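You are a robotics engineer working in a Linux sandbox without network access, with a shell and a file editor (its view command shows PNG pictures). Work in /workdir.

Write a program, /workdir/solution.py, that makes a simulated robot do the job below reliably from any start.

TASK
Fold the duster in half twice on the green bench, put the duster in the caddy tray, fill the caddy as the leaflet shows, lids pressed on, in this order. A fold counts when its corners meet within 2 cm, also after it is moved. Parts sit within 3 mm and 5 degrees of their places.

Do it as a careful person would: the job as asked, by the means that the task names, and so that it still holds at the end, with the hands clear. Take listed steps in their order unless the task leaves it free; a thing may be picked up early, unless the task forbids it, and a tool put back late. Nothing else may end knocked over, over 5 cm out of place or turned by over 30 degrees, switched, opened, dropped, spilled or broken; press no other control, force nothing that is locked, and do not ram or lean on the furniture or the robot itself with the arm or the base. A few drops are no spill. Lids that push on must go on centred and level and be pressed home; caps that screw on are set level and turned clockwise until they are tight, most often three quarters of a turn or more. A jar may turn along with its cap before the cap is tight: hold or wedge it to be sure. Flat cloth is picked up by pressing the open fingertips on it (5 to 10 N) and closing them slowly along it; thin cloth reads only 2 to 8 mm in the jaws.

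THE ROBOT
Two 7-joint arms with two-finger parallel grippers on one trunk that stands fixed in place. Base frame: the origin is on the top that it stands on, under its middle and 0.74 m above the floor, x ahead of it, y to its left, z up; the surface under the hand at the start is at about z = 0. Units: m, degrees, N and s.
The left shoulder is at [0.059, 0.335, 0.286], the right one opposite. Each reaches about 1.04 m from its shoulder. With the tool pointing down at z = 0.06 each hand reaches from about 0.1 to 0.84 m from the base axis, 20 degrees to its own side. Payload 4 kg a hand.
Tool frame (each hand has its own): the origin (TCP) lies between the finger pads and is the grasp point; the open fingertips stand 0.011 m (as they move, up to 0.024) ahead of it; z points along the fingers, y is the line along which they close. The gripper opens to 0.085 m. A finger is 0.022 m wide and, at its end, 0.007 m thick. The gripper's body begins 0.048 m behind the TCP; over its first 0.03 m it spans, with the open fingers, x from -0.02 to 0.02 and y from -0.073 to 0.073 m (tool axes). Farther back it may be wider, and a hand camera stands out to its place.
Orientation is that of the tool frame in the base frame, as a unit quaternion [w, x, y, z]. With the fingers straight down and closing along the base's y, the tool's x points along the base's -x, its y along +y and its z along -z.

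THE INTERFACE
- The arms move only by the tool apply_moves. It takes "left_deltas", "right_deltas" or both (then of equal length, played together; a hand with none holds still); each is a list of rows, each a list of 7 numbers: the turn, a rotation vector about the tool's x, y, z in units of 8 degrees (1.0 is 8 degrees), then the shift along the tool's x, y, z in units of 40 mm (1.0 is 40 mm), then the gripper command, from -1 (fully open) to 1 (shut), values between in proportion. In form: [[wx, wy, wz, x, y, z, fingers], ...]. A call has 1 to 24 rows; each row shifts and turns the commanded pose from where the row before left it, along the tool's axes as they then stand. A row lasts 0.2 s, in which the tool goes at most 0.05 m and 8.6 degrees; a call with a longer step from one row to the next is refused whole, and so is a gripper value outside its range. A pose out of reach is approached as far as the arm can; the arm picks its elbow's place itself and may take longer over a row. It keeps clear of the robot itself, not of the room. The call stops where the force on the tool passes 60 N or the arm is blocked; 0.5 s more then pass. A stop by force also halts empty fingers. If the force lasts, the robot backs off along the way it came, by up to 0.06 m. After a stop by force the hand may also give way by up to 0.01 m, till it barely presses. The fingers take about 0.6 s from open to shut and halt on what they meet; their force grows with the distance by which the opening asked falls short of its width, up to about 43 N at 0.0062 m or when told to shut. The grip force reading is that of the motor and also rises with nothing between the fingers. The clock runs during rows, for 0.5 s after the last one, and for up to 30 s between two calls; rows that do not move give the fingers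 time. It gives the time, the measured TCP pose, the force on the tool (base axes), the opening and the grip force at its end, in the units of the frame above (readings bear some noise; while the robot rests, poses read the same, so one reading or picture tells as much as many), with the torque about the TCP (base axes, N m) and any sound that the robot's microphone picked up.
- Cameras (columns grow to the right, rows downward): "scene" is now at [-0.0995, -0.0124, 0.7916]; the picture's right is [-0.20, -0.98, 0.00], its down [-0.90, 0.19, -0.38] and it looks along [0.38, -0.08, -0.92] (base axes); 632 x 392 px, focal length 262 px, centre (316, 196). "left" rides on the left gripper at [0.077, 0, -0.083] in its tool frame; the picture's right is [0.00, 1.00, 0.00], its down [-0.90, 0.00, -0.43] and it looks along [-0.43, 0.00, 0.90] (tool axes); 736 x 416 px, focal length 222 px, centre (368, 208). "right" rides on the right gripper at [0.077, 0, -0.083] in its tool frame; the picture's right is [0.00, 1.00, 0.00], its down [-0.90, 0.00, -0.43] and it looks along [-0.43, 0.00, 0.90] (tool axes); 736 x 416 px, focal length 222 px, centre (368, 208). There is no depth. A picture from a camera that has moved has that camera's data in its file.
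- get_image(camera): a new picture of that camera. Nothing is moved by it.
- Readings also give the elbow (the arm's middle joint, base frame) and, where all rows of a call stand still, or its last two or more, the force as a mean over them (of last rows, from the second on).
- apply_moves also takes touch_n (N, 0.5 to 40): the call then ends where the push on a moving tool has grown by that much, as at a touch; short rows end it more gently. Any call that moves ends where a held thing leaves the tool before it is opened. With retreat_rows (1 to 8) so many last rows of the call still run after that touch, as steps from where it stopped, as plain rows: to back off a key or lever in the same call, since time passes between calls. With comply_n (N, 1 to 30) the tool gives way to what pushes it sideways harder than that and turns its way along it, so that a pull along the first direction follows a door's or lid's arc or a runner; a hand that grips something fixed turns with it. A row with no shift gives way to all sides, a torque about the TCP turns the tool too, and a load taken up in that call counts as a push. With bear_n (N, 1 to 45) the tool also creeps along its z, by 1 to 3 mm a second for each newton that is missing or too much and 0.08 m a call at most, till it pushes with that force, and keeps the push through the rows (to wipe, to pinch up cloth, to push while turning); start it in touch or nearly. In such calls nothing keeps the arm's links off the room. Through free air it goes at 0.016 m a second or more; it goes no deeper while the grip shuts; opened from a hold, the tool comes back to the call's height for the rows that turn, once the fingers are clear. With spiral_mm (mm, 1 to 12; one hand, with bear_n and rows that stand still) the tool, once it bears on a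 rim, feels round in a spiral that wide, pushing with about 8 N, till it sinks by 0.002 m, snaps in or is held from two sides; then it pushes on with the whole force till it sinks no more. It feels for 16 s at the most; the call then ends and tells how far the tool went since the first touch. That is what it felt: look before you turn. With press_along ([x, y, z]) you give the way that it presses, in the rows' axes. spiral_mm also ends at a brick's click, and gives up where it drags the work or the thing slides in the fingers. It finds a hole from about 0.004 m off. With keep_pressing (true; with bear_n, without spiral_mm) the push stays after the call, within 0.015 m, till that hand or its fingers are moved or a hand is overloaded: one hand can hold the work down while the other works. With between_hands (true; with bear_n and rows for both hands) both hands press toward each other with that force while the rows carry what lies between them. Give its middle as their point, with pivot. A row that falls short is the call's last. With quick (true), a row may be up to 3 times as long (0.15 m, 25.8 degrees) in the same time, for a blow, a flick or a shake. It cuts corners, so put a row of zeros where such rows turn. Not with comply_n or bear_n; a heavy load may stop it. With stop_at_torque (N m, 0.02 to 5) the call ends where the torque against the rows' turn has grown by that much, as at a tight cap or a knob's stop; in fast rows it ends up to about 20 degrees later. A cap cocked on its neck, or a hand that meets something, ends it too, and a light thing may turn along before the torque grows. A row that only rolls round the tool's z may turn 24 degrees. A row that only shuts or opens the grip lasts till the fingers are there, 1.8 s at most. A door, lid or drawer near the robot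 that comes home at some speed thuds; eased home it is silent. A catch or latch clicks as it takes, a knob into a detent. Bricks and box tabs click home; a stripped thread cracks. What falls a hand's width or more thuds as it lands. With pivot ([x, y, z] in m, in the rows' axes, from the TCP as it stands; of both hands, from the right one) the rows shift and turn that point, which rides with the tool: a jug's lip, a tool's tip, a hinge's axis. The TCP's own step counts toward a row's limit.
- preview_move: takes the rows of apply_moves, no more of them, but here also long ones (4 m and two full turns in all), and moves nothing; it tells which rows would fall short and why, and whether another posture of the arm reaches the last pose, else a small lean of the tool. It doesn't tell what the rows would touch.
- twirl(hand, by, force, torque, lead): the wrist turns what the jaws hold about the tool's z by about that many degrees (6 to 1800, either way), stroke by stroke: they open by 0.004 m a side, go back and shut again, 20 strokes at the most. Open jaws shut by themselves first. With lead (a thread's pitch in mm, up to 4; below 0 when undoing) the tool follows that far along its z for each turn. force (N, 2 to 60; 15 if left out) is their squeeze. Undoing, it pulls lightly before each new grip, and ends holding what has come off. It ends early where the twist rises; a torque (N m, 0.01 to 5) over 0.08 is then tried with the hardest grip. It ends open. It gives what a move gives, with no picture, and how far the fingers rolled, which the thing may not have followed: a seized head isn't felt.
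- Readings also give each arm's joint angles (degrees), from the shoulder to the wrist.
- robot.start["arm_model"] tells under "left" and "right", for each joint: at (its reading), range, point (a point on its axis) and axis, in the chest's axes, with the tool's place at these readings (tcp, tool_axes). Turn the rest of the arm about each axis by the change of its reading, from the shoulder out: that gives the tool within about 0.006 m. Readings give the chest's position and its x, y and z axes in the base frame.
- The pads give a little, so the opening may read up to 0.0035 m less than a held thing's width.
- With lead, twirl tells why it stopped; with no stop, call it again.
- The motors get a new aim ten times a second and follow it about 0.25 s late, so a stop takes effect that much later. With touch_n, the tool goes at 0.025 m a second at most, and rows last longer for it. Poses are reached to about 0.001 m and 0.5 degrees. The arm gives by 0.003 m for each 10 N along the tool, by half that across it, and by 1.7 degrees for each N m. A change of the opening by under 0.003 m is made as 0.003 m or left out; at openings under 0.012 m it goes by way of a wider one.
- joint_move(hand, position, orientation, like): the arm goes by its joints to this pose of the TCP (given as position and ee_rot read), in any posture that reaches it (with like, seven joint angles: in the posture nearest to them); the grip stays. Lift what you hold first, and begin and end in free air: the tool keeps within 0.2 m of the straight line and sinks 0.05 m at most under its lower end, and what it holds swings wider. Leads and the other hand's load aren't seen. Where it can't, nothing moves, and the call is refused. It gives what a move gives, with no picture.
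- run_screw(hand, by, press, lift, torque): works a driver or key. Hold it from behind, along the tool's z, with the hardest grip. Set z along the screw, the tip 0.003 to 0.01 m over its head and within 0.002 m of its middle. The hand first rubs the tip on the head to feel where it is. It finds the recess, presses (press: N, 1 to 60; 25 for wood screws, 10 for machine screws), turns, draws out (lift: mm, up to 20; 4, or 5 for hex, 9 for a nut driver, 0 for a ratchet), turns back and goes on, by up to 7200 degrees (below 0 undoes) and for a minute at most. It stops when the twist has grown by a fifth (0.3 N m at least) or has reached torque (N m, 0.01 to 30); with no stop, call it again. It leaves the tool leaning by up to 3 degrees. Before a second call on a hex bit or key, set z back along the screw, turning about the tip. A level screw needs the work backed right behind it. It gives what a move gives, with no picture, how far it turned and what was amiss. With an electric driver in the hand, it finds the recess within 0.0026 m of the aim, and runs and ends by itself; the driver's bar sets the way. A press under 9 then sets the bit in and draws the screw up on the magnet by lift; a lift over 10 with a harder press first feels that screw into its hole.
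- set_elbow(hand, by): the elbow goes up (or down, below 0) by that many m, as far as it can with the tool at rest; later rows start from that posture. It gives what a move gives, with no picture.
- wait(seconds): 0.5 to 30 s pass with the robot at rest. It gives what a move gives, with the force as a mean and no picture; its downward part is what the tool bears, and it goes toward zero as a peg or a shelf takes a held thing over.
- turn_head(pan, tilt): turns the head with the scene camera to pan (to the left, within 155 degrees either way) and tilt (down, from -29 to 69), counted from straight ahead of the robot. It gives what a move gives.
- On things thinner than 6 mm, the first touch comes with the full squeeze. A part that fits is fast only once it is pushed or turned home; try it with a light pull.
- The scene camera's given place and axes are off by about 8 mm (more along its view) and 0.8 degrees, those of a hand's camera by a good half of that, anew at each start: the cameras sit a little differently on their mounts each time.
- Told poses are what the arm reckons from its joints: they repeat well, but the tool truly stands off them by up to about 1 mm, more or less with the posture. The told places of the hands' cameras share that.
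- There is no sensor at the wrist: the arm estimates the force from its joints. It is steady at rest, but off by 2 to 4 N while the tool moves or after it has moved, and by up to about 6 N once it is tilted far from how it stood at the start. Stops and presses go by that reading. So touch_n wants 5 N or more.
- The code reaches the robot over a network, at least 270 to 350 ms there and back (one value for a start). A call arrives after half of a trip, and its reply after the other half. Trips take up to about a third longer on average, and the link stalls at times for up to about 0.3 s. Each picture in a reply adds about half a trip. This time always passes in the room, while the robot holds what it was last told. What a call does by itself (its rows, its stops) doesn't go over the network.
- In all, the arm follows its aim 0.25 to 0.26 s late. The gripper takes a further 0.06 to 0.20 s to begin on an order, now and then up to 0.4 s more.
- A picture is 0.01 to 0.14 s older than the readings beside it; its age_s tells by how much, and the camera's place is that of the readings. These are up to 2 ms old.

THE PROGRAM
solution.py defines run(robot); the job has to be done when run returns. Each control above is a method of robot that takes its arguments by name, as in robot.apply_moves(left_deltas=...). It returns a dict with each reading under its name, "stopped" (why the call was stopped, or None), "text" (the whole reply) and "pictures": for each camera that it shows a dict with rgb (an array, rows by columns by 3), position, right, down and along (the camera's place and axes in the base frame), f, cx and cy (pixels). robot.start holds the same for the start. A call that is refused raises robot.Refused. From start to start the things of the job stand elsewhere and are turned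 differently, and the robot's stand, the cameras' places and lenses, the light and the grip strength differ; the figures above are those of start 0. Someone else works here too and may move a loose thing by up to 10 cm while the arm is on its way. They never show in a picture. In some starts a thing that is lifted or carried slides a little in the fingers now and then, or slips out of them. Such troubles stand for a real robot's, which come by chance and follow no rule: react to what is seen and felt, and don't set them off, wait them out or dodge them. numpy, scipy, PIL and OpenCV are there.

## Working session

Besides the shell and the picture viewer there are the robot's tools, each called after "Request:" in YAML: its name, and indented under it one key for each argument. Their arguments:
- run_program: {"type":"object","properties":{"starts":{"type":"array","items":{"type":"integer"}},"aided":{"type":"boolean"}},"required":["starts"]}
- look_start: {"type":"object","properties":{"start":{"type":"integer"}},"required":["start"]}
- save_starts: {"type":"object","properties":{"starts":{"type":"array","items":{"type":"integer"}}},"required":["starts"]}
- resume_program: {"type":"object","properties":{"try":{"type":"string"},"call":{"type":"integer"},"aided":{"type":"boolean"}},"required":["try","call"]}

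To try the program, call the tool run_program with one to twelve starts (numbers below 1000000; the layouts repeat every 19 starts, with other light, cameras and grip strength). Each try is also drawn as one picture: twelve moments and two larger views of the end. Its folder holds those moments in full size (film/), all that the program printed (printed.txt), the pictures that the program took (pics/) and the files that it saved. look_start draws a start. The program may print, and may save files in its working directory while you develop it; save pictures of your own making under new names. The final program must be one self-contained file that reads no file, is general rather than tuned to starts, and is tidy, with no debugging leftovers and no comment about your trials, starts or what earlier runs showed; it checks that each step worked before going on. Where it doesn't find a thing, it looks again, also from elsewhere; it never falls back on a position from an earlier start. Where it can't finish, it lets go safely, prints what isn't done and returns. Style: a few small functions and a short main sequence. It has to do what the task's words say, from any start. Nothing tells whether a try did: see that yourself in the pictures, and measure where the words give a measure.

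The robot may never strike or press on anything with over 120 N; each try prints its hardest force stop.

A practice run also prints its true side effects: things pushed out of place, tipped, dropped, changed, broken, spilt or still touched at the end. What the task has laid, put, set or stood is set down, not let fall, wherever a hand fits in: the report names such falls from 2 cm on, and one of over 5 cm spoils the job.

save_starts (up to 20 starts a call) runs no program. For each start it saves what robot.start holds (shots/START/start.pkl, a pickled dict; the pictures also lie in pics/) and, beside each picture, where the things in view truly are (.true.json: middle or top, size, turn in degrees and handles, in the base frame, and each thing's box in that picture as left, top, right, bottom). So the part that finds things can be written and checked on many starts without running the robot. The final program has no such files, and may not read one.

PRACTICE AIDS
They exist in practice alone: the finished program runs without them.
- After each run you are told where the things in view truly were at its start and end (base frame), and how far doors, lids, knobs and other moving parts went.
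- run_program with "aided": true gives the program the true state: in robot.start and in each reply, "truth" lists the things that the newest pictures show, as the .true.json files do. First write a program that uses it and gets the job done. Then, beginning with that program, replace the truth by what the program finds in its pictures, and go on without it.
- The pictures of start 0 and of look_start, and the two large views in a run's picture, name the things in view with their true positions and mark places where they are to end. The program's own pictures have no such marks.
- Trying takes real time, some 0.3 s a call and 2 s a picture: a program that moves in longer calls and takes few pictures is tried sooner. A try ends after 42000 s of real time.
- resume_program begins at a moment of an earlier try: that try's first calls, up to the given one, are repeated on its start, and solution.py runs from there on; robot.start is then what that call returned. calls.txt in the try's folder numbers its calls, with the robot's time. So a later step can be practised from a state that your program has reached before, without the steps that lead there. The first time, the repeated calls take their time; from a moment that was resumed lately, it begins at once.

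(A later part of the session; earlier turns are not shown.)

```bash
cd /workdir && cat src/85_cloth.py
```

```text
# ---------------------------------------------------------------- handling the duster

TRAY = np.array([0, 0.079, 0.018])    # the middle of the tray's floor on the caddy


def beside(rig, x, y):
    """A place on the bench: x ahead of the robot, y to the left of the caddy's middle."""
    return np.array([x, rig.room.board[1, 3] + y, 0])


def over_tray(rig, points):
    return (np.abs(apply(inv(rig.room.caddy), points) - TRAY)[..., :2] < 0.108).all()


def stand_back(rig, y):
    rig.travel("right", pose(apply(rig.room.board, (-0.04, y, 0.2)), downward(-120)))


def stand_aside(rig):
    rig.travel("left", pose(beside(rig, 0.42, 0.5) + 0.25 * Z, downward(250, 25)))


def overview(rig, middle):
    """Look at the whole duster from two places above it."""
    stand_back(rig, min(0.05, middle[1] - rig.room.board[1, 3] - 0.33))
    rig.jaws({"left": FULL_OPEN})
    for _ in range(3):
        spots = [level(middle, 0.25) + (-0.025, y, 0) for y in (-0.06, 0.06)]
        pictures = []
        for spot in sorted(spots, key=lambda spot: norm(spot - rig.tool("left")[:3, 3])):
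            rig.travel("left", pose(spot.clip((0.3, -1, 0), (0.48, 1, 1)), downward(200, -15)))
            pictures.append(look(rig, "left"))
        view = TopView(pictures, middle)
        if over_tray(rig, view.middle):
            view = TopView(pictures, middle, height=0.022)
        if view.whole:
            return view
        middle = view.middle
    raise Trouble("the duster is partly hidden")


def holding(rig, holds, square=False):
    """Poses for a series of holds. The hands keep their slants, so they do not twist the cloth that they grip."""
    stances, shortfall = rig.stances(holds, square)
    if shortfall > 0.015:
        raise NoRoom("the hands have no room there")
    return stances


def upright(rig, tips, yaws, square=False):
    """The poses that put the fingertips of the left hand, or of both, on these points from above."""
    return holding(rig, [{hand: (tip, yaw, 0, 0) for hand, tip, yaw in zip(HANDS, tips, yaws)}], square)[0]


def abreast(middle, height, line, close, tilt=0):
    """A hold for both hands at the ends of a line from the right one to the left one. Close together, both cameras stand outside.

    A tilt moves the wrists to the right of that line."""
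    left, right = level(middle, height) + np.outer([0.5, -0.5], line)
    if close:
        return {"left": (left, bearing(line) + 180, 6, -tilt), "right": (right, bearing(line), 6, tilt)}
    return {"left": (left, bearing(line) + 180, 3, -tilt), "right": (right, bearing(line) + 180, -3, -tilt)}


def tips_of(rig, hands=HANDS):
    return np.array([apply(rig.tool(h), Z * fingertip(0)) for h in hands])


def carry(rig, stances, speed=0.1):
    """Move through these poses, and make sure that the cloth is still held."""
    rig.glide({h: [s[h] for s in stances] for h in stances[0]}, speed)
    if min(rig.width(h) for h in stances[0]) < 0.0008:
        raise Trouble("the duster is not in the fingers")


def come_down(rig, view, grips, onward, opening):
    """Bring the fingertips down on the cloth, unless it has moved since it was seen."""
    low = {h: shifted(f, Z * (0.005 + 0.011 * abs(f[2, 0]))) for h, f in grips.items()}
    rig.jaws(dict.fromkeys(grips, min(opening, 0.025)))
    apart = {h: 0.03 * unit(level(f[:3, 3] - np.mean(list(grips.values()), axis=0)[:3, 3])) for h, f in grips.items()}
    rig.line_up({h: [shifted(low[h], 0.05 * Z + apart[h]), low[h], *(s[h] for s in onward)] for h in grips})
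    hand = min(grips)
    close = TopView([look(rig, hand)], apply(grips[hand], Z * fingertip(0)), 0.04)
    agreement = np.mean((view.at(view.mask, close.points(np.argwhere(close.seen))) > 0.5) == close.mask[close.seen])
    log('  agree', round(agreement, 2))
    if agreement < 0.75:
        raise Trouble("the duster has moved")
    rig.jaws(dict.fromkeys(grips, opening))
    rig.glide({h: [low[h] @ pose(Z * (fingertip(0) - fingertip(opening)))] for h in grips}, 0.08)


def rub(rig, hands, opening, force, goals=None):
    """Press the fingertips on the cloth and close or open them slowly along it; the hands may meanwhile move to given poses."""
    start, count = rig.command(hands[0]), round(abs(rig.opening[hands[0]] - opening) / 0.0045)
    rig.opening.update(dict.fromkeys(hands, opening))
    rows = {h: np.c_[np.zeros((count + 4, 6)), np.pad(np.linspace(start, rig.command(h), count), (3, 1), "edge")] for h in hands}
    for hand in goals or ():
        move = inv(rig.tool(hand)) @ goals[hand]
        rows[hand][4:-1, :6] = np.r_[Rotation.from_matrix(move[:3, :3]).as_rotvec(degrees=True) / 8, move[:3, 3] / 0.04] / (count - 1)
    with suppress(Slipped):    # layers that shift between the fingers
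        rig.play(rows, bear_n=force)


def shut_on(rig, hands, force, goals=None):
    rub(rig, hands, 0, force, goals)
    rig.play(dict.fromkeys(hands, [[0] * 6 + [1]]))
    log('  shut', rig.robot.n, [(rig.width(h), round(angle_between(rig.tool(h)[:3, 2], -Z))) for h in hands])
    if min(rig.width(h) for h in hands) < 0.0008:
        raise Trouble("the fingers closed on nothing")


def on_top(rig, hands, force):
    """The reading at which hands that now touch nothing will press with this force."""
    return force + max(0, *(-rig.force(h) @ rig.tool(h)[:3, 2] for h in hands))


def pinch(rig, view, grips, onward):
    """Bring the open fingertips down to the cloth and take hold of it."""
    come_down(rig, view, grips, onward, 0.045)
    shut_on(rig, list(grips), 8)
    cnote(rig, 'pinched', grips)


def release(rig, stances, opening=0.016):
    """Open the fingers a little and move them off the cloth through these poses."""
    rig.jaws(dict.fromkeys(stances[0], opening), 3)
    try:
        rig.glide({h: [s[h] for s in stances] for h in stances[0]}, 0.05)
    except Slipped:    # cloth that still leant on a finger
        rig.glide({h: [s[h] for s in stances[-2:]] for h in stances[0]}, 0.05)


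def stepped(stance, *steps):
    return [{hand: shifted(frame, step) for hand, frame in stance.items()} for step in steps]


def drag_along(rig, view, spot, goal):
    """Press the shut fingertips on the cloth and draw it along the bench."""
    yaw = (bearing(spot - view.middle) - 35) % 180 + 125
    start, end = (upright(rig, [level(p, 0.001)], [yaw]) for p in (spot, goal))
    come_down(rig, view, start, [end], 0)
    rig.play({"left": [[0] * 6 + [1]] * 6}, bear_n=8)
    rig.glide({"left": [end["left"]]}, 0.09, bear_n=8)
    cnote(rig, 'slid', ['left'])
    rig.glide({"left": [shifted(rig.tool("left"), 0.07 * Z)]}, 0.08)
    return level(goal) + 0.13 * unit(level(view.middle - goal))


def draw_out(rig, view):
    """Draw the duster along by a corner, which pulls out what lies loose. A heap is drawn away from the robot."""
    moves = []
    for goal in (beside(rig, *place) for place in ((0.65, 0.35), (0.65, 0.56), (0.28, 0.56), (0.26, 0.35), (0.28, 0.23), (0.42, 0.23))):
        furthest = view.corner_towards(unit(level(goal - view.middle)))
        for corner, worth in [(c, 1 + 0.6 * c.hemmed) for c in view.corners] + [(furthest, 0.3)]:
            way = level(goal - corner.point)
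            outward = np.interp(angle_between(way, corner.point - view.middle), [50 + 30 * view.heaped, 90], [1, 0])
            gain = 50 + np.maximum(-view.folds() @ unit(way), 0).sum() + 300 * view.heaped * unit(way)[0]
            moves.append((worth * outward * gain * min(norm(way), 0.24), corner, goal))
    for _, corner, goal in sorted(moves, key=lambda move: -move[0])[:12]:
        spot = corner.point + 0.014 * unit(corner.sides.sum(axis=0))
        if ground(rig, spot[None])[0] == 0:
            with suppress(NoRoom):
                log('  drag', mm(corner.point[:2] - beside(rig, 0, 0)[:2]), mm(goal[:2] - beside(rig, 0, 0)[:2]))
                return drag_along(rig, view, spot, goal)
    raise NoRoom("the duster is out of reach")


def hang(rig, view):
    """Lift the duster where the fingers have most room, till it falls open, and trail it onto the bench."""
    spots = view.points(np.argwhere(grown(view.mask, -12))[::50])
    spot = spots[np.argmax(rig.gaps(spots[:, None] * [1, 1, 0] + 0.05 * Z, 0).clip(max=0.045) - 0.02 * norm(beside(rig, 0.3, 0.4) - spots))]
    spot = level(spot, ground(rig, spot[None])[0] + 0.04)
    trail = [(beside(rig, x, 0.42) + z * Z, 270, 0, 0) for x, z in ((0.28, 0.38), (0.29, 0.33), (0.54, 0.04), (0.57, 0.012))]
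    above, *moves = (holding(rig, [{"left": hold}])[0] for hold in [(spot, 200, 0, 0), (level(spot, 0.15), 200, 0, 0), *trail])
    rig.jaws({"left": 0.035})
    rig.travel("left", above["left"], *(move["left"] for move in moves))
    rig.glide({"left": [shifted(above["left"], -0.055 * Z)]}, 0.015, touch_n=6)
    shut_on(rig, ["left"], 7)
    log('ACT H' + mm([rig.width('left') * 10]))
    carry(rig, moves[:2], 0.15)
    carry(rig, moves[2:], 0.12)
    release(rig, stepped(moves[-1], 0.06 * Z), 0.025)
    return beside(rig, 0.44, 0.42)


def edge_pairs(view, fussy):
    """Pairs of corners or of other points on one edge, for the left and the right hand. The best come first."""
    ends, pairs = [c for c in view.corners if c.hemmed], []
    least = 35 if fussy and view.area > 0.6 * SIDE ** 2 else -10    # spreading it sideways as well would crease it both ways
    if not (fussy and view.heaped):
        ends += view.hem_ends()
    for left, right in itertools.permutations(ends, 2):
        line, whole = left.point - right.point, left.hemmed and right.hemmed
        (a, a_in), (b, b_in) = left.sides_by(-line), right.sides_by(line)
        if (0.115 + 0.015 * fussy < norm(line) < 0.31 and least < bearing(line) < 150 and max(angle_between([a, -b], -line)) < 40
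                and a_in @ b_in > 0 and (whole or view.one_hem(left.point, right.point))):
            if (plain := view.plain(left, a, a_in) and view.plain(right, b, b_in)) or not fussy:
                pairs.append((abs(bearing(line) - 90) / 100 - 0.2 * a_in[0] - 2 * plain - whole - 6 * norm(line), left, right))
    return [pair[1:] for pair in sorted(pairs, key=lambda pair: pair[0])[:10]]


def stretch(rig, held, widest):
    """Part the hands until the cloth between them is taut; gives a span that is just short of that."""
    if not rig.glide({h: [frame] for h, frame in held(widest).items()}, 0.02, touch_n=7):
        return widest
    span = norm(np.subtract(*tips_of(rig))) - 0.008
    carry(rig, [held(span)])
    return span


def smooth_out(rig, way):
    """Open the pinches on the bench, so that the fingertips wipe them flat."""
    rub(rig, HANDS, 0.045, on_top(rig, HANDS, 4), {h: shifted(rig.tool(h), 0.022 * way) for h in HANDS})
    with suppress(Slipped):
        rig.glide({h: [shifted(rig.tool(h), 0.02 * Z)] for h in HANDS}, 0.05)
    rig.glide({h: [raised(rig.tool(h), 0.085)] for h in HANDS}, 0.08)


def spread(rig, view, left, right):
    """Hang the duster up by two points near one edge, and lay it out flat. At the end the hands go back, so that the edge falls forward."""
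    line = left.point - right.point
    sides = np.array([left.sides_by(-line), right.sides_by(line)])
    tips = np.array([level(left.point), level(right.point)]) + 0.02 * sides[:, 0] + 0.045 * sides[:, 1]
    whole, close, first = left.hemmed and right.hemmed, norm(tips[0] - tips[1]) < 0.125, norm(tips[0] - tips[1])
    first, widest = np.clip(first, 0.15 * whole, 0.244), 0.244
    yaws = np.array([bearing(line) + (bearing(side) - bearing(line) + 90) % 180 + 90 for side in sides[:, 0]]) - [0, 180 * close]
    way = heading(5) * np.sign(np.cross(line, sides[:, 1].sum(axis=0))[2])
    start = np.minimum(beside(rig, 0.44, 0.455), (1, 0.305, 0)) - 0.195 * way

    def held(span, *path):
        return holding(rig, [abreast(start + gone * way, height, span * heading(95), close) for gone, height in path], square=len(path) > 1)

    def top(span):
        return held(span, (0, 0.282))[0]

    def down(span):
        return [*(held(span, point)[0] for point in ((0.005, 0.242), (0.04, 0.217), (0.08, 0.187))),
                *held(span, (0.235, 0.055), (0.275, 0.042), (0.272, 0.03), (0.247, 0.006), (0.269, 0.006))]

    midway = holding(rig, [abreast((tips.mean(axis=0) + start) / 2, 0.19, first * unit(unit(line) + Y), close)])[0]
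    up = [upright(rig, tips + 0.04 * Z, yaws), midway, top(first)]
    onward = [*up, top(widest), *down(widest)]
    pinch(rig, view, upright(rig, tips, yaws, square=True), onward)
    log('ACT', ('S' if whole else f's{first * 100:.0f}') + f"{'+' if way[0] > 0 else '-'}" + mm([rig.width(h) * 10 for h in HANDS]))
    carry(rig, up, 0.12)
    span = stretch(rig, top, widest) if first < widest - 0.01 else widest
    cnote(rig, f'up {first:.3f} {span:.3f} {way[0]:.0f}', HANDS)
    carry(rig, down(span)[:-1])
    smooth_out(rig, way)
    return start + 0.2 * way


def halving(rig, tips, end, angle):
    """Poses that grip the cloth at both ends of a line across its middle, lift it, lay it down on its side, and leave it.

    It lands at a slant and is dragged to its end, so that its layers stay taut."""
    middle, line, back = tips.mean(axis=0), tips[0] - tips[1], heading(angle + 90)
    start, close, turned = end + 0.19 * back, norm(line) < 0.135, norm(line) * heading(angle)
    trail = (0.19, 0.165, 17), (0.18, 0.142, 17), (0.125, 0.12, 17), (0.095, 0.096, 25), (0.04, 0.04, 35), (0, 0.013, 35)
    path = [(middle, 0, line, 0), (middle, 0.05, line, 0), ((middle + start) / 2, 0.17, line, 8),
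            (start, 0.17, norm(line) * unit(line + turned), 17), *((end + left * back, height, turned, tilt) for left, height, tilt in trail)]
    grips, *moves = holding(rig, [abreast(*place, close, tilt) for *place, tilt in path], square=True)
    log('  leans', [round(np.degrees(np.arcsin(f[:3, 2] @ unit(line)))) for f in grips.values()])
    return grips, moves[:4], moves[4:], stepped(moves[-1], -0.022 * back, 0.02 * Z - 0.022 * back, 0.06 * Z)


def lay(rig, up, down, off):
    carry(rig, up)
    cnote(rig, 'hung', HANDS)
    carry(rig, down, 0.08)
    cnote(rig, 'laid', HANDS)
    release(rig, off)


def fold_once(rig, view):
    """Fold the duster in half: pick it up by both ends of its middle line, and lay it down on its side."""
    ends, end = view.middle_line, np.minimum(beside(rig, 0.425, 0.4), (1, 0.243, 0))
    grips, up, down, off = halving(rig, ends + np.outer([-0.02, 0.02], unit(ends[0] - ends[1])), end, 45)
    pinch(rig, view, grips, up + down + off)
    lay(rig, up, down, off)
    return end + 0.06 * heading(120)


def take_both_layers(rig, grips):
    """Pinch the doubled duster at its crease, and lift that to raise both layers into a ridge for the other hand."""
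    for hand, opening, least, forces in (("right", 0.045, 0.0022, (7, 10, 10)), ("left", 0.04, 0.0031, (5, 8, 10))):
        for force in forces:
            rig.jaws({hand: opening})
            if hand == "left":
                for mover, height in (("right", 0.03), ("right", 0.003), ("left", 0.005)):
                    rig.glide({mover: [shifted(grips[mover], height * Z)]}, 0.05)
            shut_on(rig, [hand], force := on_top(rig, [hand], force))
            if rig.width(hand) >= least:
                break
            log('ACT regrip' + hand[0])
            rub(rig, [hand], opening, force)
            rig.glide({hand: [shifted(grips[hand], (0.04 if hand == "left" else 0.006) * Z)]}, 0.05)
        else:
            raise Trouble("the fingers hold only one layer of the duster")
    cnote(rig, 'pinched', HANDS)


def fold_again(rig, view):
    """Fold the doubled duster across."""
    ends = (view.quad + np.roll(view.quad, -1, axis=0))[np.argsort(view.size)[2:]] / 2
    ends, end = ends[np.argsort(ends @ view.folds().sum(axis=0))], beside(rig, (rig.room.board[0, 3] + 0.39) / 2, 0.31)
    grips, up, down, off = halving(rig, ends + np.outer([-0.025, 0.012], unit(ends[0] - ends[1])), end, 88)
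    come_down(rig, view, grips, up + down + off, 0.045)
    rig.glide({"left": [shifted(rig.tool("left"), 0.04 * Z)]}, 0.08)
    take_both_layers(rig, grips)
    lay(rig, up, down, off)
    return end + 0.06 * heading(170)


def stow(rig, view):
    """Draw the folded duster into the tray by the corner at which all its layers are joined."""
    corner = view.quad[np.argmax(view.quad @ view.folds().sum(axis=0))]
    way = unit(level(corner - view.middle))

    def held(point, height, angle, tilt):
        return {"right": (level(point, height), angle + 270, 0, -tilt)}

    path = (-0.1, 0.175, 0.09, -70, 20), (-0.08, 0.072, 0.09, -62, 25), (0.002, 0.031, 0.06, -34, 28), (0.05, 0.022, 0.031, -38, 25)
    grip, shut, *moves = holding(rig, [held(corner - 0.009 * way, 0, bearing(way), 5), held(corner - 0.027 * way, 0.005, bearing(way), 15),
                                       held(corner, 0.03, bearing(way), 15),
                                       *(held(apply(rig.room.caddy, (x, y, 0)), *rest) for x, y, *rest in path)], square=True)
    off = stepped(moves[-1], 0.008 * heading(-45), 0.012 * heading(-45) + 0.02 * Z, 0.06 * Z)
    stand_aside(rig)
    come_down(rig, view, grip, moves + off, 0.042)
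    shut_on(rig, ["right"], 5, shut)
    carry(rig, moves[:3], 0.08)
    carry(rig, moves[3:], 0.07)
    cnote(rig, 'laid', ["right"], 'right')
    release(rig, off)
    return apply(rig.room.caddy, TRAY)


def put_down(rig):
    """Lower whatever the fingers still hold, and let go of it."""
    with suppress(Trouble):
        if hands := [h for h in HANDS if rig.opening[h] == 0 and rig.width(h) > 0.0008]:
            if (drop := tips_of(rig, hands)[:, 2].min() - 0.012) > 0.003:
                rig.glide({h: [shifted(rig.tool(h), -drop * Z)] for h in hands}, 0.025, touch_n=6)
    for hand in HANDS:
        let_go(rig, hand)


def loosen(rig, view, stuck):
    """Get the duster to lie more open than it does. Where the last step was of no use, try other means."""
    if ground(rig, view.middle[None])[0] == 0 and stuck < 2:
        for pair in edge_pairs(view, fussy=not stuck):
            try:
                return spread(rig, view, *pair)
            except NoRoom as why:
                log('ACT n' + str(why)[4:5])
        with suppress(NoRoom):
            return draw_out(rig, view)
    with suppress(NoRoom):
        return hang(rig, view)
    return draw_out(rig, view)


def advance(rig, view, stuck, fussy):
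    """Take the next step with the duster, going by how it lies. Gives where it should be afterwards."""
    if ground(rig, view.middle[None])[0] == 0:
        with suppress(NoRoom):
            if view.layers == 4:
                return stow(rig, view)
            if view.layers == 2:
                return fold_again(rig, view)
            if view.middle_line is not None and sum(corner.hemmed for corner in view.corners) >= 4 * fussy:
                return fold_once(rig, view)
    return loosen(rig, view, stuck)


def spot_duster(rig):
    """Roughly where the duster is, by the head's camera."""
    for pan in (None, 25, -25, 60, -60):
        if pan:
            rig.state = rig.robot.turn_head(pan=pan, tilt=66)
        with suppress(Trouble):
            return TopView([look(rig, "scene")], beside(rig, 0.42, 0.1), 0.65).middle
    raise Trouble("the duster is not in view")


def do_duster(rig, middle):
    """Spread the duster, fold it twice and put it in the tray; what is seen to have gone wrong is done again."""
    area = stuck = flat = 0
    for _ in range(30):
        try:
            middle, view = None, overview(rig, spot_duster(rig) if middle is None else middle)
            vnote(rig, view)
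            if view.layers == 4 and over_tray(rig, view.quad):
                return
            middle, flat = view.middle, flat + (view.middle_line is not None)
            stuck = (stuck + 1) % 3 if area - 0.01 < view.area < min(area + 0.005, 0.65 * SIDE ** 2) else 0
            area, middle = view.area, advance(rig, view, stuck, fussy=flat % 5 != 4)
        except Trouble as trouble:
            log('TROUBLE', trouble)
            print(f"duster: {trouble}; trying again")
            put_down(rig)
    raise Trouble("the duster is not folded and in the tray")
```

```bash
cd /workdir && cat src/80_cloth_see.py src/90_main.py; cat dev/replay.py; cat dev/t_plan.py
```

```text
# ---------------------------------------------------------------- seeing the duster

SIDE = 0.292
CELL = 0.001


@dataclass
class Corner:
    """A corner of the duster's outline, with the directions of the two sides that leave it."""
    point: np.ndarray
    sides: np.ndarray
    hemmed: bool = False

    def sides_by(self, direction):
        """Its sides, first the hem that runs more nearly in this direction."""
        return self.sides[np.argsort(-self.sides @ direction)] if self.hemmed else self.sides


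class TopView:
    """The duster seen from straight above. What is not at the given height shifts between pictures and drops out."""

    def __init__(self, pictures, middle, reach=0.3, height=0.002):
        steps = np.arange(-reach, reach, CELL)
        self.origin = level(middle, height) - [reach, reach, 0]
        grid = level(middle, height) + np.stack(np.meshgrid(steps, steps, [0], indexing="ij"), -1)[:, :, 0]
        pixels = [p.project(grid) for p in pictures]
        seen = np.array([grown(p.free, -2)[p.cells(px)] for p, px in zip(pictures, pixels)])
        rgb = np.array([sample(cv2.GaussianBlur(p.rgb, (0, 0), 0.5), px) for p, px in zip(pictures, pixels)])
        warmth = np.where(seen, (np.maximum(rgb[..., 0], 1.22 * rgb[..., 1]) + 0.04) / (rgb[..., 2] + 0.04), 9).min(axis=0)
        beside = ndimage.minimum_filter(cv2.blur(warmth, (5, 5)), 13)
        warm = (warmth > np.minimum(1.15 + 0.72 * beside, 2.45)) & grown(grown(warmth > 2.45, -2), 7) & seen.any(axis=0)
        red = rgb @ np.float32([1.67, -2.4, 1.15]) / (rgb[..., 0] + 0.15)    # nothing for any mix of yellow and green
        found = blobs(grown(grown(warm, -1), 1), 600)
        if not found:
            raise Trouble("the duster is not in view")
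        self.mask = ndimage.binary_fill_holes(grown(grown(found[0], 4), -4))
        self.whole = np.pad(seen.any(axis=0)[3:-3, 3:-3], 3)[grown(self.mask, 3)].all()
        self.seen = seen.any(axis=0)
        self.flat_hem = np.where(seen, red, 1).min(axis=0)
        self.any_hem = np.where(seen, red, 0).max(axis=0)
        self.light = np.where(seen, rgb[..., 1] / np.median(rgb[:, self.mask, 1], axis=1)[:, None, None], 9).min(axis=0)
        self.middle = self.points(np.argwhere(self.mask)).mean(axis=0)
        self.area = self.mask.sum() * CELL ** 2
        self.heaped = self.area < 0.35 * SIDE ** 2
        ring = max(cv2.findContours(self.mask.astype(np.uint8), cv2.RETR_EXTERNAL, cv2.CHAIN_APPROX_NONE)[0], key=len)
        ring = ndimage.gaussian_filter1d(self.points(ring[:, 0, ::-1]), 1.5, axis=0, mode="wrap")
        run = np.r_[0, np.cumsum(norm(np.diff(ring, axis=0)))]
        self.outline = np.transpose([np.interp(np.arange(0, run[-1], CELL), run, column) for column in ring.T])

    def points(self, cells):
        return self.origin + np.c_[cells * CELL, np.zeros(len(cells))]

    def at(self, image, points):
        return sample(image, (points - self.origin)[..., 1::-1] / CELL)

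    def corner(self, i, near, far):
        """Where the outline's stretches from near to far cells before and after its point i meet."""
        ends = self.outline[(i + np.array([[near, far], [-near, -far]])) % len(self.outline)]
        sides = unit(ends[:, 1] - ends[:, 0])
        along = np.linalg.lstsq(sides.T * [1, -1], ends[1, 0] - ends[0, 0], rcond=None)[0]
        return Corner(ends[0, 0] + along[0] * sides[0], sides)

    def corner_towards(self, direction):
        return self.corner(np.argmax(self.outline @ direction), 14, 45)

    @cached_property
    def corners(self):
        """The outline's right-angled corners. A hemmed one is a true corner of the cloth that lies flat on the bench."""
        steps = unit(self.outline - np.roll(self.outline, 12, axis=0))
        bend = np.cross(steps, np.roll(steps, -12, axis=0))[:, 2]
        corners, (image, least, share) = [], (self.any_hem, 0.2, 0.5) if self.area > 0.6 * SIDE ** 2 else (self.flat_hem, 0.22, 0.65)
        for i in np.flatnonzero((bend > 0.75) & (bend == ndimage.maximum_filter1d(bend, 25, mode="wrap"))):
            corner = self.corner(i, 5, 19)
            along, depth = np.meshgrid(np.arange(0.005, 0.02, 0.002), np.arange(0.001, 0.006, 0.001))
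            hem = [self.at(image, corner.point + along[..., None] * a + depth[..., None] * b).max(axis=0).mean()
                   for a, b in (corner.sides, corner.sides[::-1])]
            if abs(angle_between(*corner.sides) - 95) < 18 and norm(corner.point - self.outline[i]) < 0.006:
                corners.append(replace(corner, hemmed=min(hem) > max(least, share * max(hem))))
        return corners

    @cached_property
    def quad(self):
        """Where four straight sides fitted to the outline meet: near right, near left, far left and far right."""
        centre, _, angle = cv2.minAreaRect(np.float32(self.outline[:, :2] / CELL))
        local = ((self.outline - level(centre) * CELL) @ turn(Z, (angle + 45) % 90 - 45))[:, :2]
        local /= local.max(axis=0)
        lines = []
        for k, sign in ((1, -1), (0, -1), (1, 1), (0, 1)):
            side = self.outline[(sign * local[:, k] > np.abs(local[:, 1 - k])) & (np.abs(local[:, 1 - k]) < 0.85)]
            dx, dy, x, y = cv2.fitLine(np.float32(side[:, :2] / CELL), cv2.DIST_HUBER, 0, 0.01, 0.01).ravel()
            lines.append(np.cross((x, y, 1), (dx, dy, 0)))
        meetings = np.cross(lines, np.roll(lines, -1, axis=0))
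        return meetings / meetings[:, 2:] * [CELL, CELL, 0]

    @property
    def size(self):
        """The lengths of the near, left, far and right side."""
        return norm(np.roll(self.quad, -1, axis=0) - self.quad)

    @property
    def blunt(self):
        """How much each corner falls short of the straight sides."""
        return norm(self.outline[:, None, :2] - self.quad[:, :2]).min(axis=0)

    @property
    def waviness(self):
        """How far the outline strays from the straight sides, away from the corners."""
        ends = np.roll(self.quad, -1, axis=0)
        off = np.abs(np.cross(unit(ends - self.quad), self.outline[:, None] - ends)[..., 2]).min(axis=1)
        return off[norm(self.outline[:, None] - self.quad).min(axis=1) > 0.03].max(initial=0)

    def hem_depth(self):
        """How far inside the outline a hem lies at most."""
        depth = ndimage.distance_transform_edt(self.mask)[self.any_hem > 0.25]
        return np.sort(np.r_[np.zeros(20), depth])[-20] * CELL

    @cached_property
    def rim(self):
        """For each millimetre of the outline its outward normal, and whether it shows a hem."""
        normals = np.cross(unit(np.roll(self.outline, -4, axis=0) - np.roll(self.outline, 4, axis=0)), Z)
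        hem = np.max([self.at(self.any_hem, self.outline - inset * normals) for inset in np.arange(-0.002, 0.008, 0.001)], axis=0)
        return normals, hem > 0.2

    def folds(self):
        """The normals of those parts of the outline that show no hem."""
        return self.rim[0][~self.rim[1]]

    def hem_ends(self):
        """Where straight stretches of hem begin along the outline, as if the cloth had corners there."""
        normals, hemmed = self.rim
        for sign in (1, -1):
            ahead = (np.arange(len(hemmed))[:, None] + sign * np.arange(40)) % len(hemmed)
            outward = unit(normals[ahead].sum(axis=1))
            straight = (hemmed[ahead] & (angle_between(normals[ahead], outward[:, None]) < 35)).mean(axis=1) > 0.85
            for i in np.flatnonzero(straight & ~np.roll(straight, sign)):
                for j in ahead[i, [16, 36]]:
                    yield Corner(self.outline[j], np.array([sign * np.cross(Z, outward[j]), -outward[j]]))

    def one_hem(self, a, b):
        """Whether the outline runs as one hem, fairly straight, between these two of its points."""
        i, j = sorted(np.argmin(norm(self.outline - point)) for point in (a, b))
        between = min(self.rim[1][i:j], np.r_[self.rim[1][j:], self.rim[1][:i]], key=len)
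        return between.mean() > 0.8 and norm(a - b) > 0.85 * CELL * len(between)

    def plain(self, corner, along, inward):
        """Whether the cloth shows no other edge or fold where a pinch beside a corner would take it."""
        depths = np.arange(0.014, 0.07, 0.002)[:, None]
        patch = corner.point + depths * inward + np.arange(0.014, 0.03, 0.002)[:, None, None] * along
        beyond = corner.point + depths * inward - (0.005 + 0.25 * depths) * along
        shading = self.at(self.light, patch).mean(axis=0)
        return (self.at(self.mask, patch).min() > 0.5 and self.at(self.any_hem, patch).max() < 0.25
                and np.abs(shading[3:] - shading[:-3]).max() < 0.07 and not (corner.hemmed and self.at(self.mask, beyond).any()))

    def flat_from(self, edge, sides):
        """Whether a whole edge lies flat, and the sides that leave it in these directions do so to beyond their middles."""
        along, inward, steps = unit(edge[1] - edge[0]), unit(sides.sum(axis=0)), np.linspace(0, 1, 60)[:, None]

        def border(image, inset):
            a, b = edge + inset * (inward + [along, -along])
            return self.at(image, np.concatenate([a + 0.165 * steps * sides[0], b + 0.165 * steps * sides[1], a + steps * (b - a)]))

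        hem = np.max([border(self.any_hem, inset) for inset in np.arange(-0.003, 0.009, 0.001)], axis=0)
        shading = self.at(self.light, edge[0] + steps * (edge[1] - edge[0]) + np.arange(0.012, 0.11, 0.002)[:, None, None] * inward)
        return (abs(norm(edge[1] - edge[0]) - SIDE) < 0.012 and np.abs(angle_between(sides, along) - 90).max() < 7
                and border(self.mask, 0.008).min() > 0.5 > border(self.mask, -0.008).max() and np.mean(hem > 0.2) > 0.92
                and np.median(np.abs(shading[3:] - shading[:-3]).max(axis=0)) < 0.14)

    @cached_property
    def middle_line(self):
        """The ends of the line for the first fold, if one half of the duster lies flat; else None."""
        for edge, other in (self.quad[[[2, 3], [1, 0]]], self.quad[[[1, 0], [2, 3]]]):
            if self.flat_from(edge, unit(other - edge)):
                return edge + SIDE / 2 * unit(other - edge)
        return None

    @cached_property
    def layers(self):
        """2 or 4 if the duster lies neatly folded once or twice; else None."""
        for layers, sizes, short in ((2, (1, 1, 2, 2), 0.021), (4, (1, 1, 1, 1), 0.016)):
            if (self.waviness < 0.012 and self.hem_depth() < short
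                    and np.abs(np.sort(self.size) - np.multiply(sizes, SIDE / 2) - 0.003).max() < 0.014):
                return layers
        return None


# ---------------------------------------------------------------- the job

def spot_caddy(rig):
    """Roughly where the caddy is, by the head's camera."""
    for pan in (None, -20, 20, -55, 55):
        if pan:
            rig.state = rig.robot.turn_head(pan=pan, tilt=66)
        with suppress(Trouble):
            return search_station([look(rig, "scene")], (0.42, -0.1, 0), 0.3, 0.012)
    raise Trouble("the caddy is not in view")


def take_bearings(rig, hand, doubt):
    """Look at the caddy from several sides, to learn where it is and how the hand's camera sits. Gives the pictures."""
    for lower in (0, 0.015, -0.02):
        pictures, tools = zip(*[(view(rig, hand, np.subtract(place, (0, 0, lower, 0, 0))), rig.tool(hand)) for place in SURVEY[hand]])
        with suppress(Trouble):
            if doubt > 0.01:
                rig.room.caddy = search_station(pictures, rig.room.caddy[:3, 3], 0.04, 0.004)
            calibrate(rig, hand, pictures, tools, doubt)
            return pictures
    raise Trouble(f"the caddy is not clearly seen by the {hand} hand")


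def look_round(rig):
    """Find the caddy, the leaflet and the parts. Gives where the duster is."""
    caddy = spot_caddy(rig)
    rig.room, rig.parts = Room(caddy, caddy), leaflet_parts()
    duster = spot_duster(rig)
    clear_of_shelf = (caddy[0, 3] + 0.02, 1, 1)
    rig.glide({h: [pose(np.minimum(level(rig.tool(h)[:3, 3], 0.24), clear_of_shelf), downward())] for h in HANDS})
    rig.travel("left", pose(beside(rig, 0.4, 0.5) + 0.2 * Z, downward(0, -15)))
    pictures = take_bearings(rig, "right", 0.02)
    find_leaflet(rig.room, pictures)
    survey(rig, rig.parts, pictures)
    stand_back(rig, -0.3)
    take_bearings(rig, "left", 0.0005)
    rig.travel("left", pose(level(duster, 0.25) - 0.06 * Y, downward(200, -15)))
    return duster


def fill_caddy(rig):
    """Put every part in its place, in the leaflet's order."""
    stand_aside(rig)
    survey(rig, rig.parts)
    for part in rig.parts:
        fit_part(rig, part)
    let_go(rig, HAND)
    xnote(rig)


def run(robot):
    robot = Spy(robot)  #dev
    rig, left_to_do = Rig(robot), "fold the duster and put it in the tray, fill the caddy"
    try:
        do_duster(rig, look_round(rig))
        left_to_do = "fill the caddy"
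        fill_caddy(rig)
        print("The duster lies folded in the tray and the caddy is filled.")
    except Trouble as trouble:
        log('END', trouble)
        put_down(rig)
        print(f"Not done: {left_to_do} ({trouble}).")
    except Exception: import traceback; log('CRASH', traceback.format_exc())  #dev
# replay.py RUNDIR... : play a run's own solution.py against its recorded replies; dumps in-hand and after-put looks
import sys,os,glob,pickle,types,cv2,numpy as np,tempfile; sys.path.insert(0,'/workdir/dev')
from rec import calls
class Done(BaseException): pass
class Replay:
    class Refused(Exception): pass
    def __init__(s,run):
        s.c=calls(run); s.start=dict(s.c[0][2],pictures={}); s.k=0; f=sorted(f for f in glob.glob(run+'/pics/*.png') if '/000_' not in f); s.files=iter(f[len(f)-sum(c[0]=='get_image' for c in s.c):])
    def __getattr__(s,n):
        def f(**kw):
            s.k+=1
            if s.k>=len(s.c) or s.c[s.k][0]!=n: print('diverged' if s.k<len(s.c) else 'end',s.k,file=sys.stderr); raise Done
            d=dict(s.c[s.k][2]); d['pictures']={c:dict(m,rgb=cv2.imread(next(s.files))[:,:,::-1]) for c,m in d['cams'].items()} if n=='get_image' else {}
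            return d
        return f
for run in map(os.path.abspath,sys.argv[1:]):
    os.chdir(tempfile.mkdtemp()); m=types.ModuleType('sol'); sys.modules['sol']=m; ns=m.__dict__; exec(open(run+'/solution.py').read(),ns); out=[]; last={}
    look,cg,la=ns['look'],ns['check_grip'],ns['look_at']
    def look2(rig,c): last['p']=look(rig,c); return last['p']
    def pack(rig,part,**k):
        p=last['p']; t=ns['truth_of'](rig,part,part.middle(part.frame))
        out.append(dict(k,name=part.name,n=rig.robot.n,tool=rig.tool('right'),truth=t,caddy=rig.room.caddy,pic=(p.rgb.astype(np.float16),p.camera,p.focal,p.centre,p.free)))
    def cg2(rig,move):
        g=move.grip.copy()
        try: cg(rig,move)
        finally: pack(rig,move.part,kind='held',grip=g,home=move.homeward)
    def la2(rig,part,spreads):
        f=part.frame.copy()
        try: la(rig,part,spreads)
        finally: pack(rig,part,kind='put' if spreads[3]==.05 else 'pre',frame=f)
    ns.update(look=look2,check_grip=cg2,look_at=la2,print=lambda *a,**k:None)
    try: ns['run'](Replay(run))
    except Done: pass
    pickle.dump(out,open('/workdir/dev/dumps/'+os.path.basename(run)+'.pkl','wb')); print(run,len(out),flush=True)
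import sys,time,pickle; sys.path.insert(0,'/workdir/dev')
from off import *; from truth_tab import truth
ns=load_src('/workdir/dev/why.py'); globals().update({k:v for k,v in ns.items() if k[:2]!='__'})
FR={s:pickle.load(open(f'/workdir/dev/frames/{s}.pkl','rb'))[0] for s in range(19) if s!=17}
def setup(s):
    f=Fake(ns,s); rig=Rig(f); f.rig=rig; c=level([t for t in truth(s) if t['name']=='care caddy'][0]['centre']); 
    y=[t for t in truth(s) if t['name']=='caddy leaflet'][0]['centre'][1]-c[1]; rig.room=Room(pose(c),pose(c),(y-.225,y+.225))
    rig.glide({h:[pose(np.minimum(level(rig.tool(h)[:3,3],.24),(c[0]+.02,1,1)),downward())] for h in HANDS}); stand_aside(rig)
    for v in SURVEY['right']: rig.travel('right',pose(c+v[:3],downward(*v[3:])))
    rig.parts=leaflet_parts()
    for p in rig.parts:
        F=FR[s][p.name]; T=[t for t in truth(s) if t['name']=='polish '+p.name.split()[-1]]
        if T and (F is None or min(norm(p.middle(F)-t['centre']) for t in T)>.01):
            o=[q for q in rig.parts if q is not p and q.height==p.height][0]; t=max(T,key=lambda t:norm(o.middle(FR[s][o.name])-t['centre'])); F=pose(np.array(t['centre'])*[1,1,0]+.012*Z)
        p.frame=F
    return f,rig,c
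if __name__=='__main__':
  for s in map(int,sys.argv[1:]):
    f,rig,c=setup(s); t0=f.t; o=[]
    for p in rig.parts:
        for k in range(4):
            t=time.time(); tilt=angle_between(p.frame[:3,2],Z); F=p.frame
            try: move,way=plan_move(rig,p)
            except Trouble as e: o.append(f'FAIL {p.name} {p.middle(F).round(3)} {tilt:.0f}'); break
            dt=time.time()-t; t1=f.t; pick,place=p.frame@move.grip,move.goal@move.grip
            rig.jaws({'right':move.opening}); rig.go('right',way); t2=f.t; path=[pick,*carry_path(rig,move,pick),place,move.backed(place)]; p.frame=None
            rig.glide({'right':path}); p.frame=move.goal
            if not move.homeward or dt>4 or t2-t1>10 or angle_between(pick[:3,2],-Z)>25: o.append(f"{p.name.replace(' bottle','')} {dt:.0f}s {tilt:.0f}>{angle_between(move.goal[:3,2],Z):.0f} p{angle_between(pick[:3,2],-Z):.0f}>{angle_between(place[:3,2],-Z):.0f} t{t2-t1:.0f}")
            if move.homeward: break
    print(s,'total',round(f.t-t0),'; '.join(o),flush=True)
```

```bash
cd /workdir && (timeout 560 python3 dev/t_plan.py 0 3 6 7 8 11 12 13 14 15 16 18 > /tmp/plan1.txt 2>&1 &) ; timeout 560 python3 dev/replay.py /workdir/runs/036_start269 /workdir/runs/036_start272 /workdir/runs/036_start281 2>&1 | tail -8; cat /tmp/plan1.txt
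```

```text
/workdir/runs/036_start269 37
/workdir/runs/036_start272 38
/workdir/runs/036_start281 42
0 total 222 brown tin 3s 25>0 p3>22 t5; black lid 4s 25>0 p5>30 t4; oil 5s 90>90 p45>45 t12; oil 2s 90>0 p33>60 t5; oil 1s 0>0 p0>0 t16; cleaner 2s 90>0 p30>60 t8; cleaner 1s 0>0 p0>0 t12; brush 2s 15>0 p34>45 t22; knob 6s 97>97 p7>7 t4; knob 4s 97>0 p37>60 t13
3 total 133 oil 4s 90>90 p0>0 t5; oil 4s 90>0 p30>60 t12; cleaner 2s 90>0 p30>60 t5; cleaner 2s 0>0 p0>0 t17; brush 1s 0>0 p45>45 t4
6 total 140 black lid 4s 24>0 p21>45 t9; black lid 2s 0>0 p0>0 t17; oil 2s 90>0 p30>60 t12; brush 2s 87>0 p27>60 t3
7 total 104 brown tin 3s 23>0 p8>15 t5; cream 3s 90>0 p30>60 t9
8 total 144 cleaner 2s 0>0 p0>0 t13; cream 2s 90>0 p30>60 t14; brush 3s 87>87 p33>33 t5; brush 2s 87>0 p27>60 t4; brush 1s 0>0 p0>0 t13
11 total 121 brown lid 1s 0>0 p30>30 t3; oil 4s 90>90 p0>0 t5; oil 2s 90>0 p30>60 t3; cream 1s 0>0 p0>0 t13; brush 1s 0>0 p45>45 t11
```

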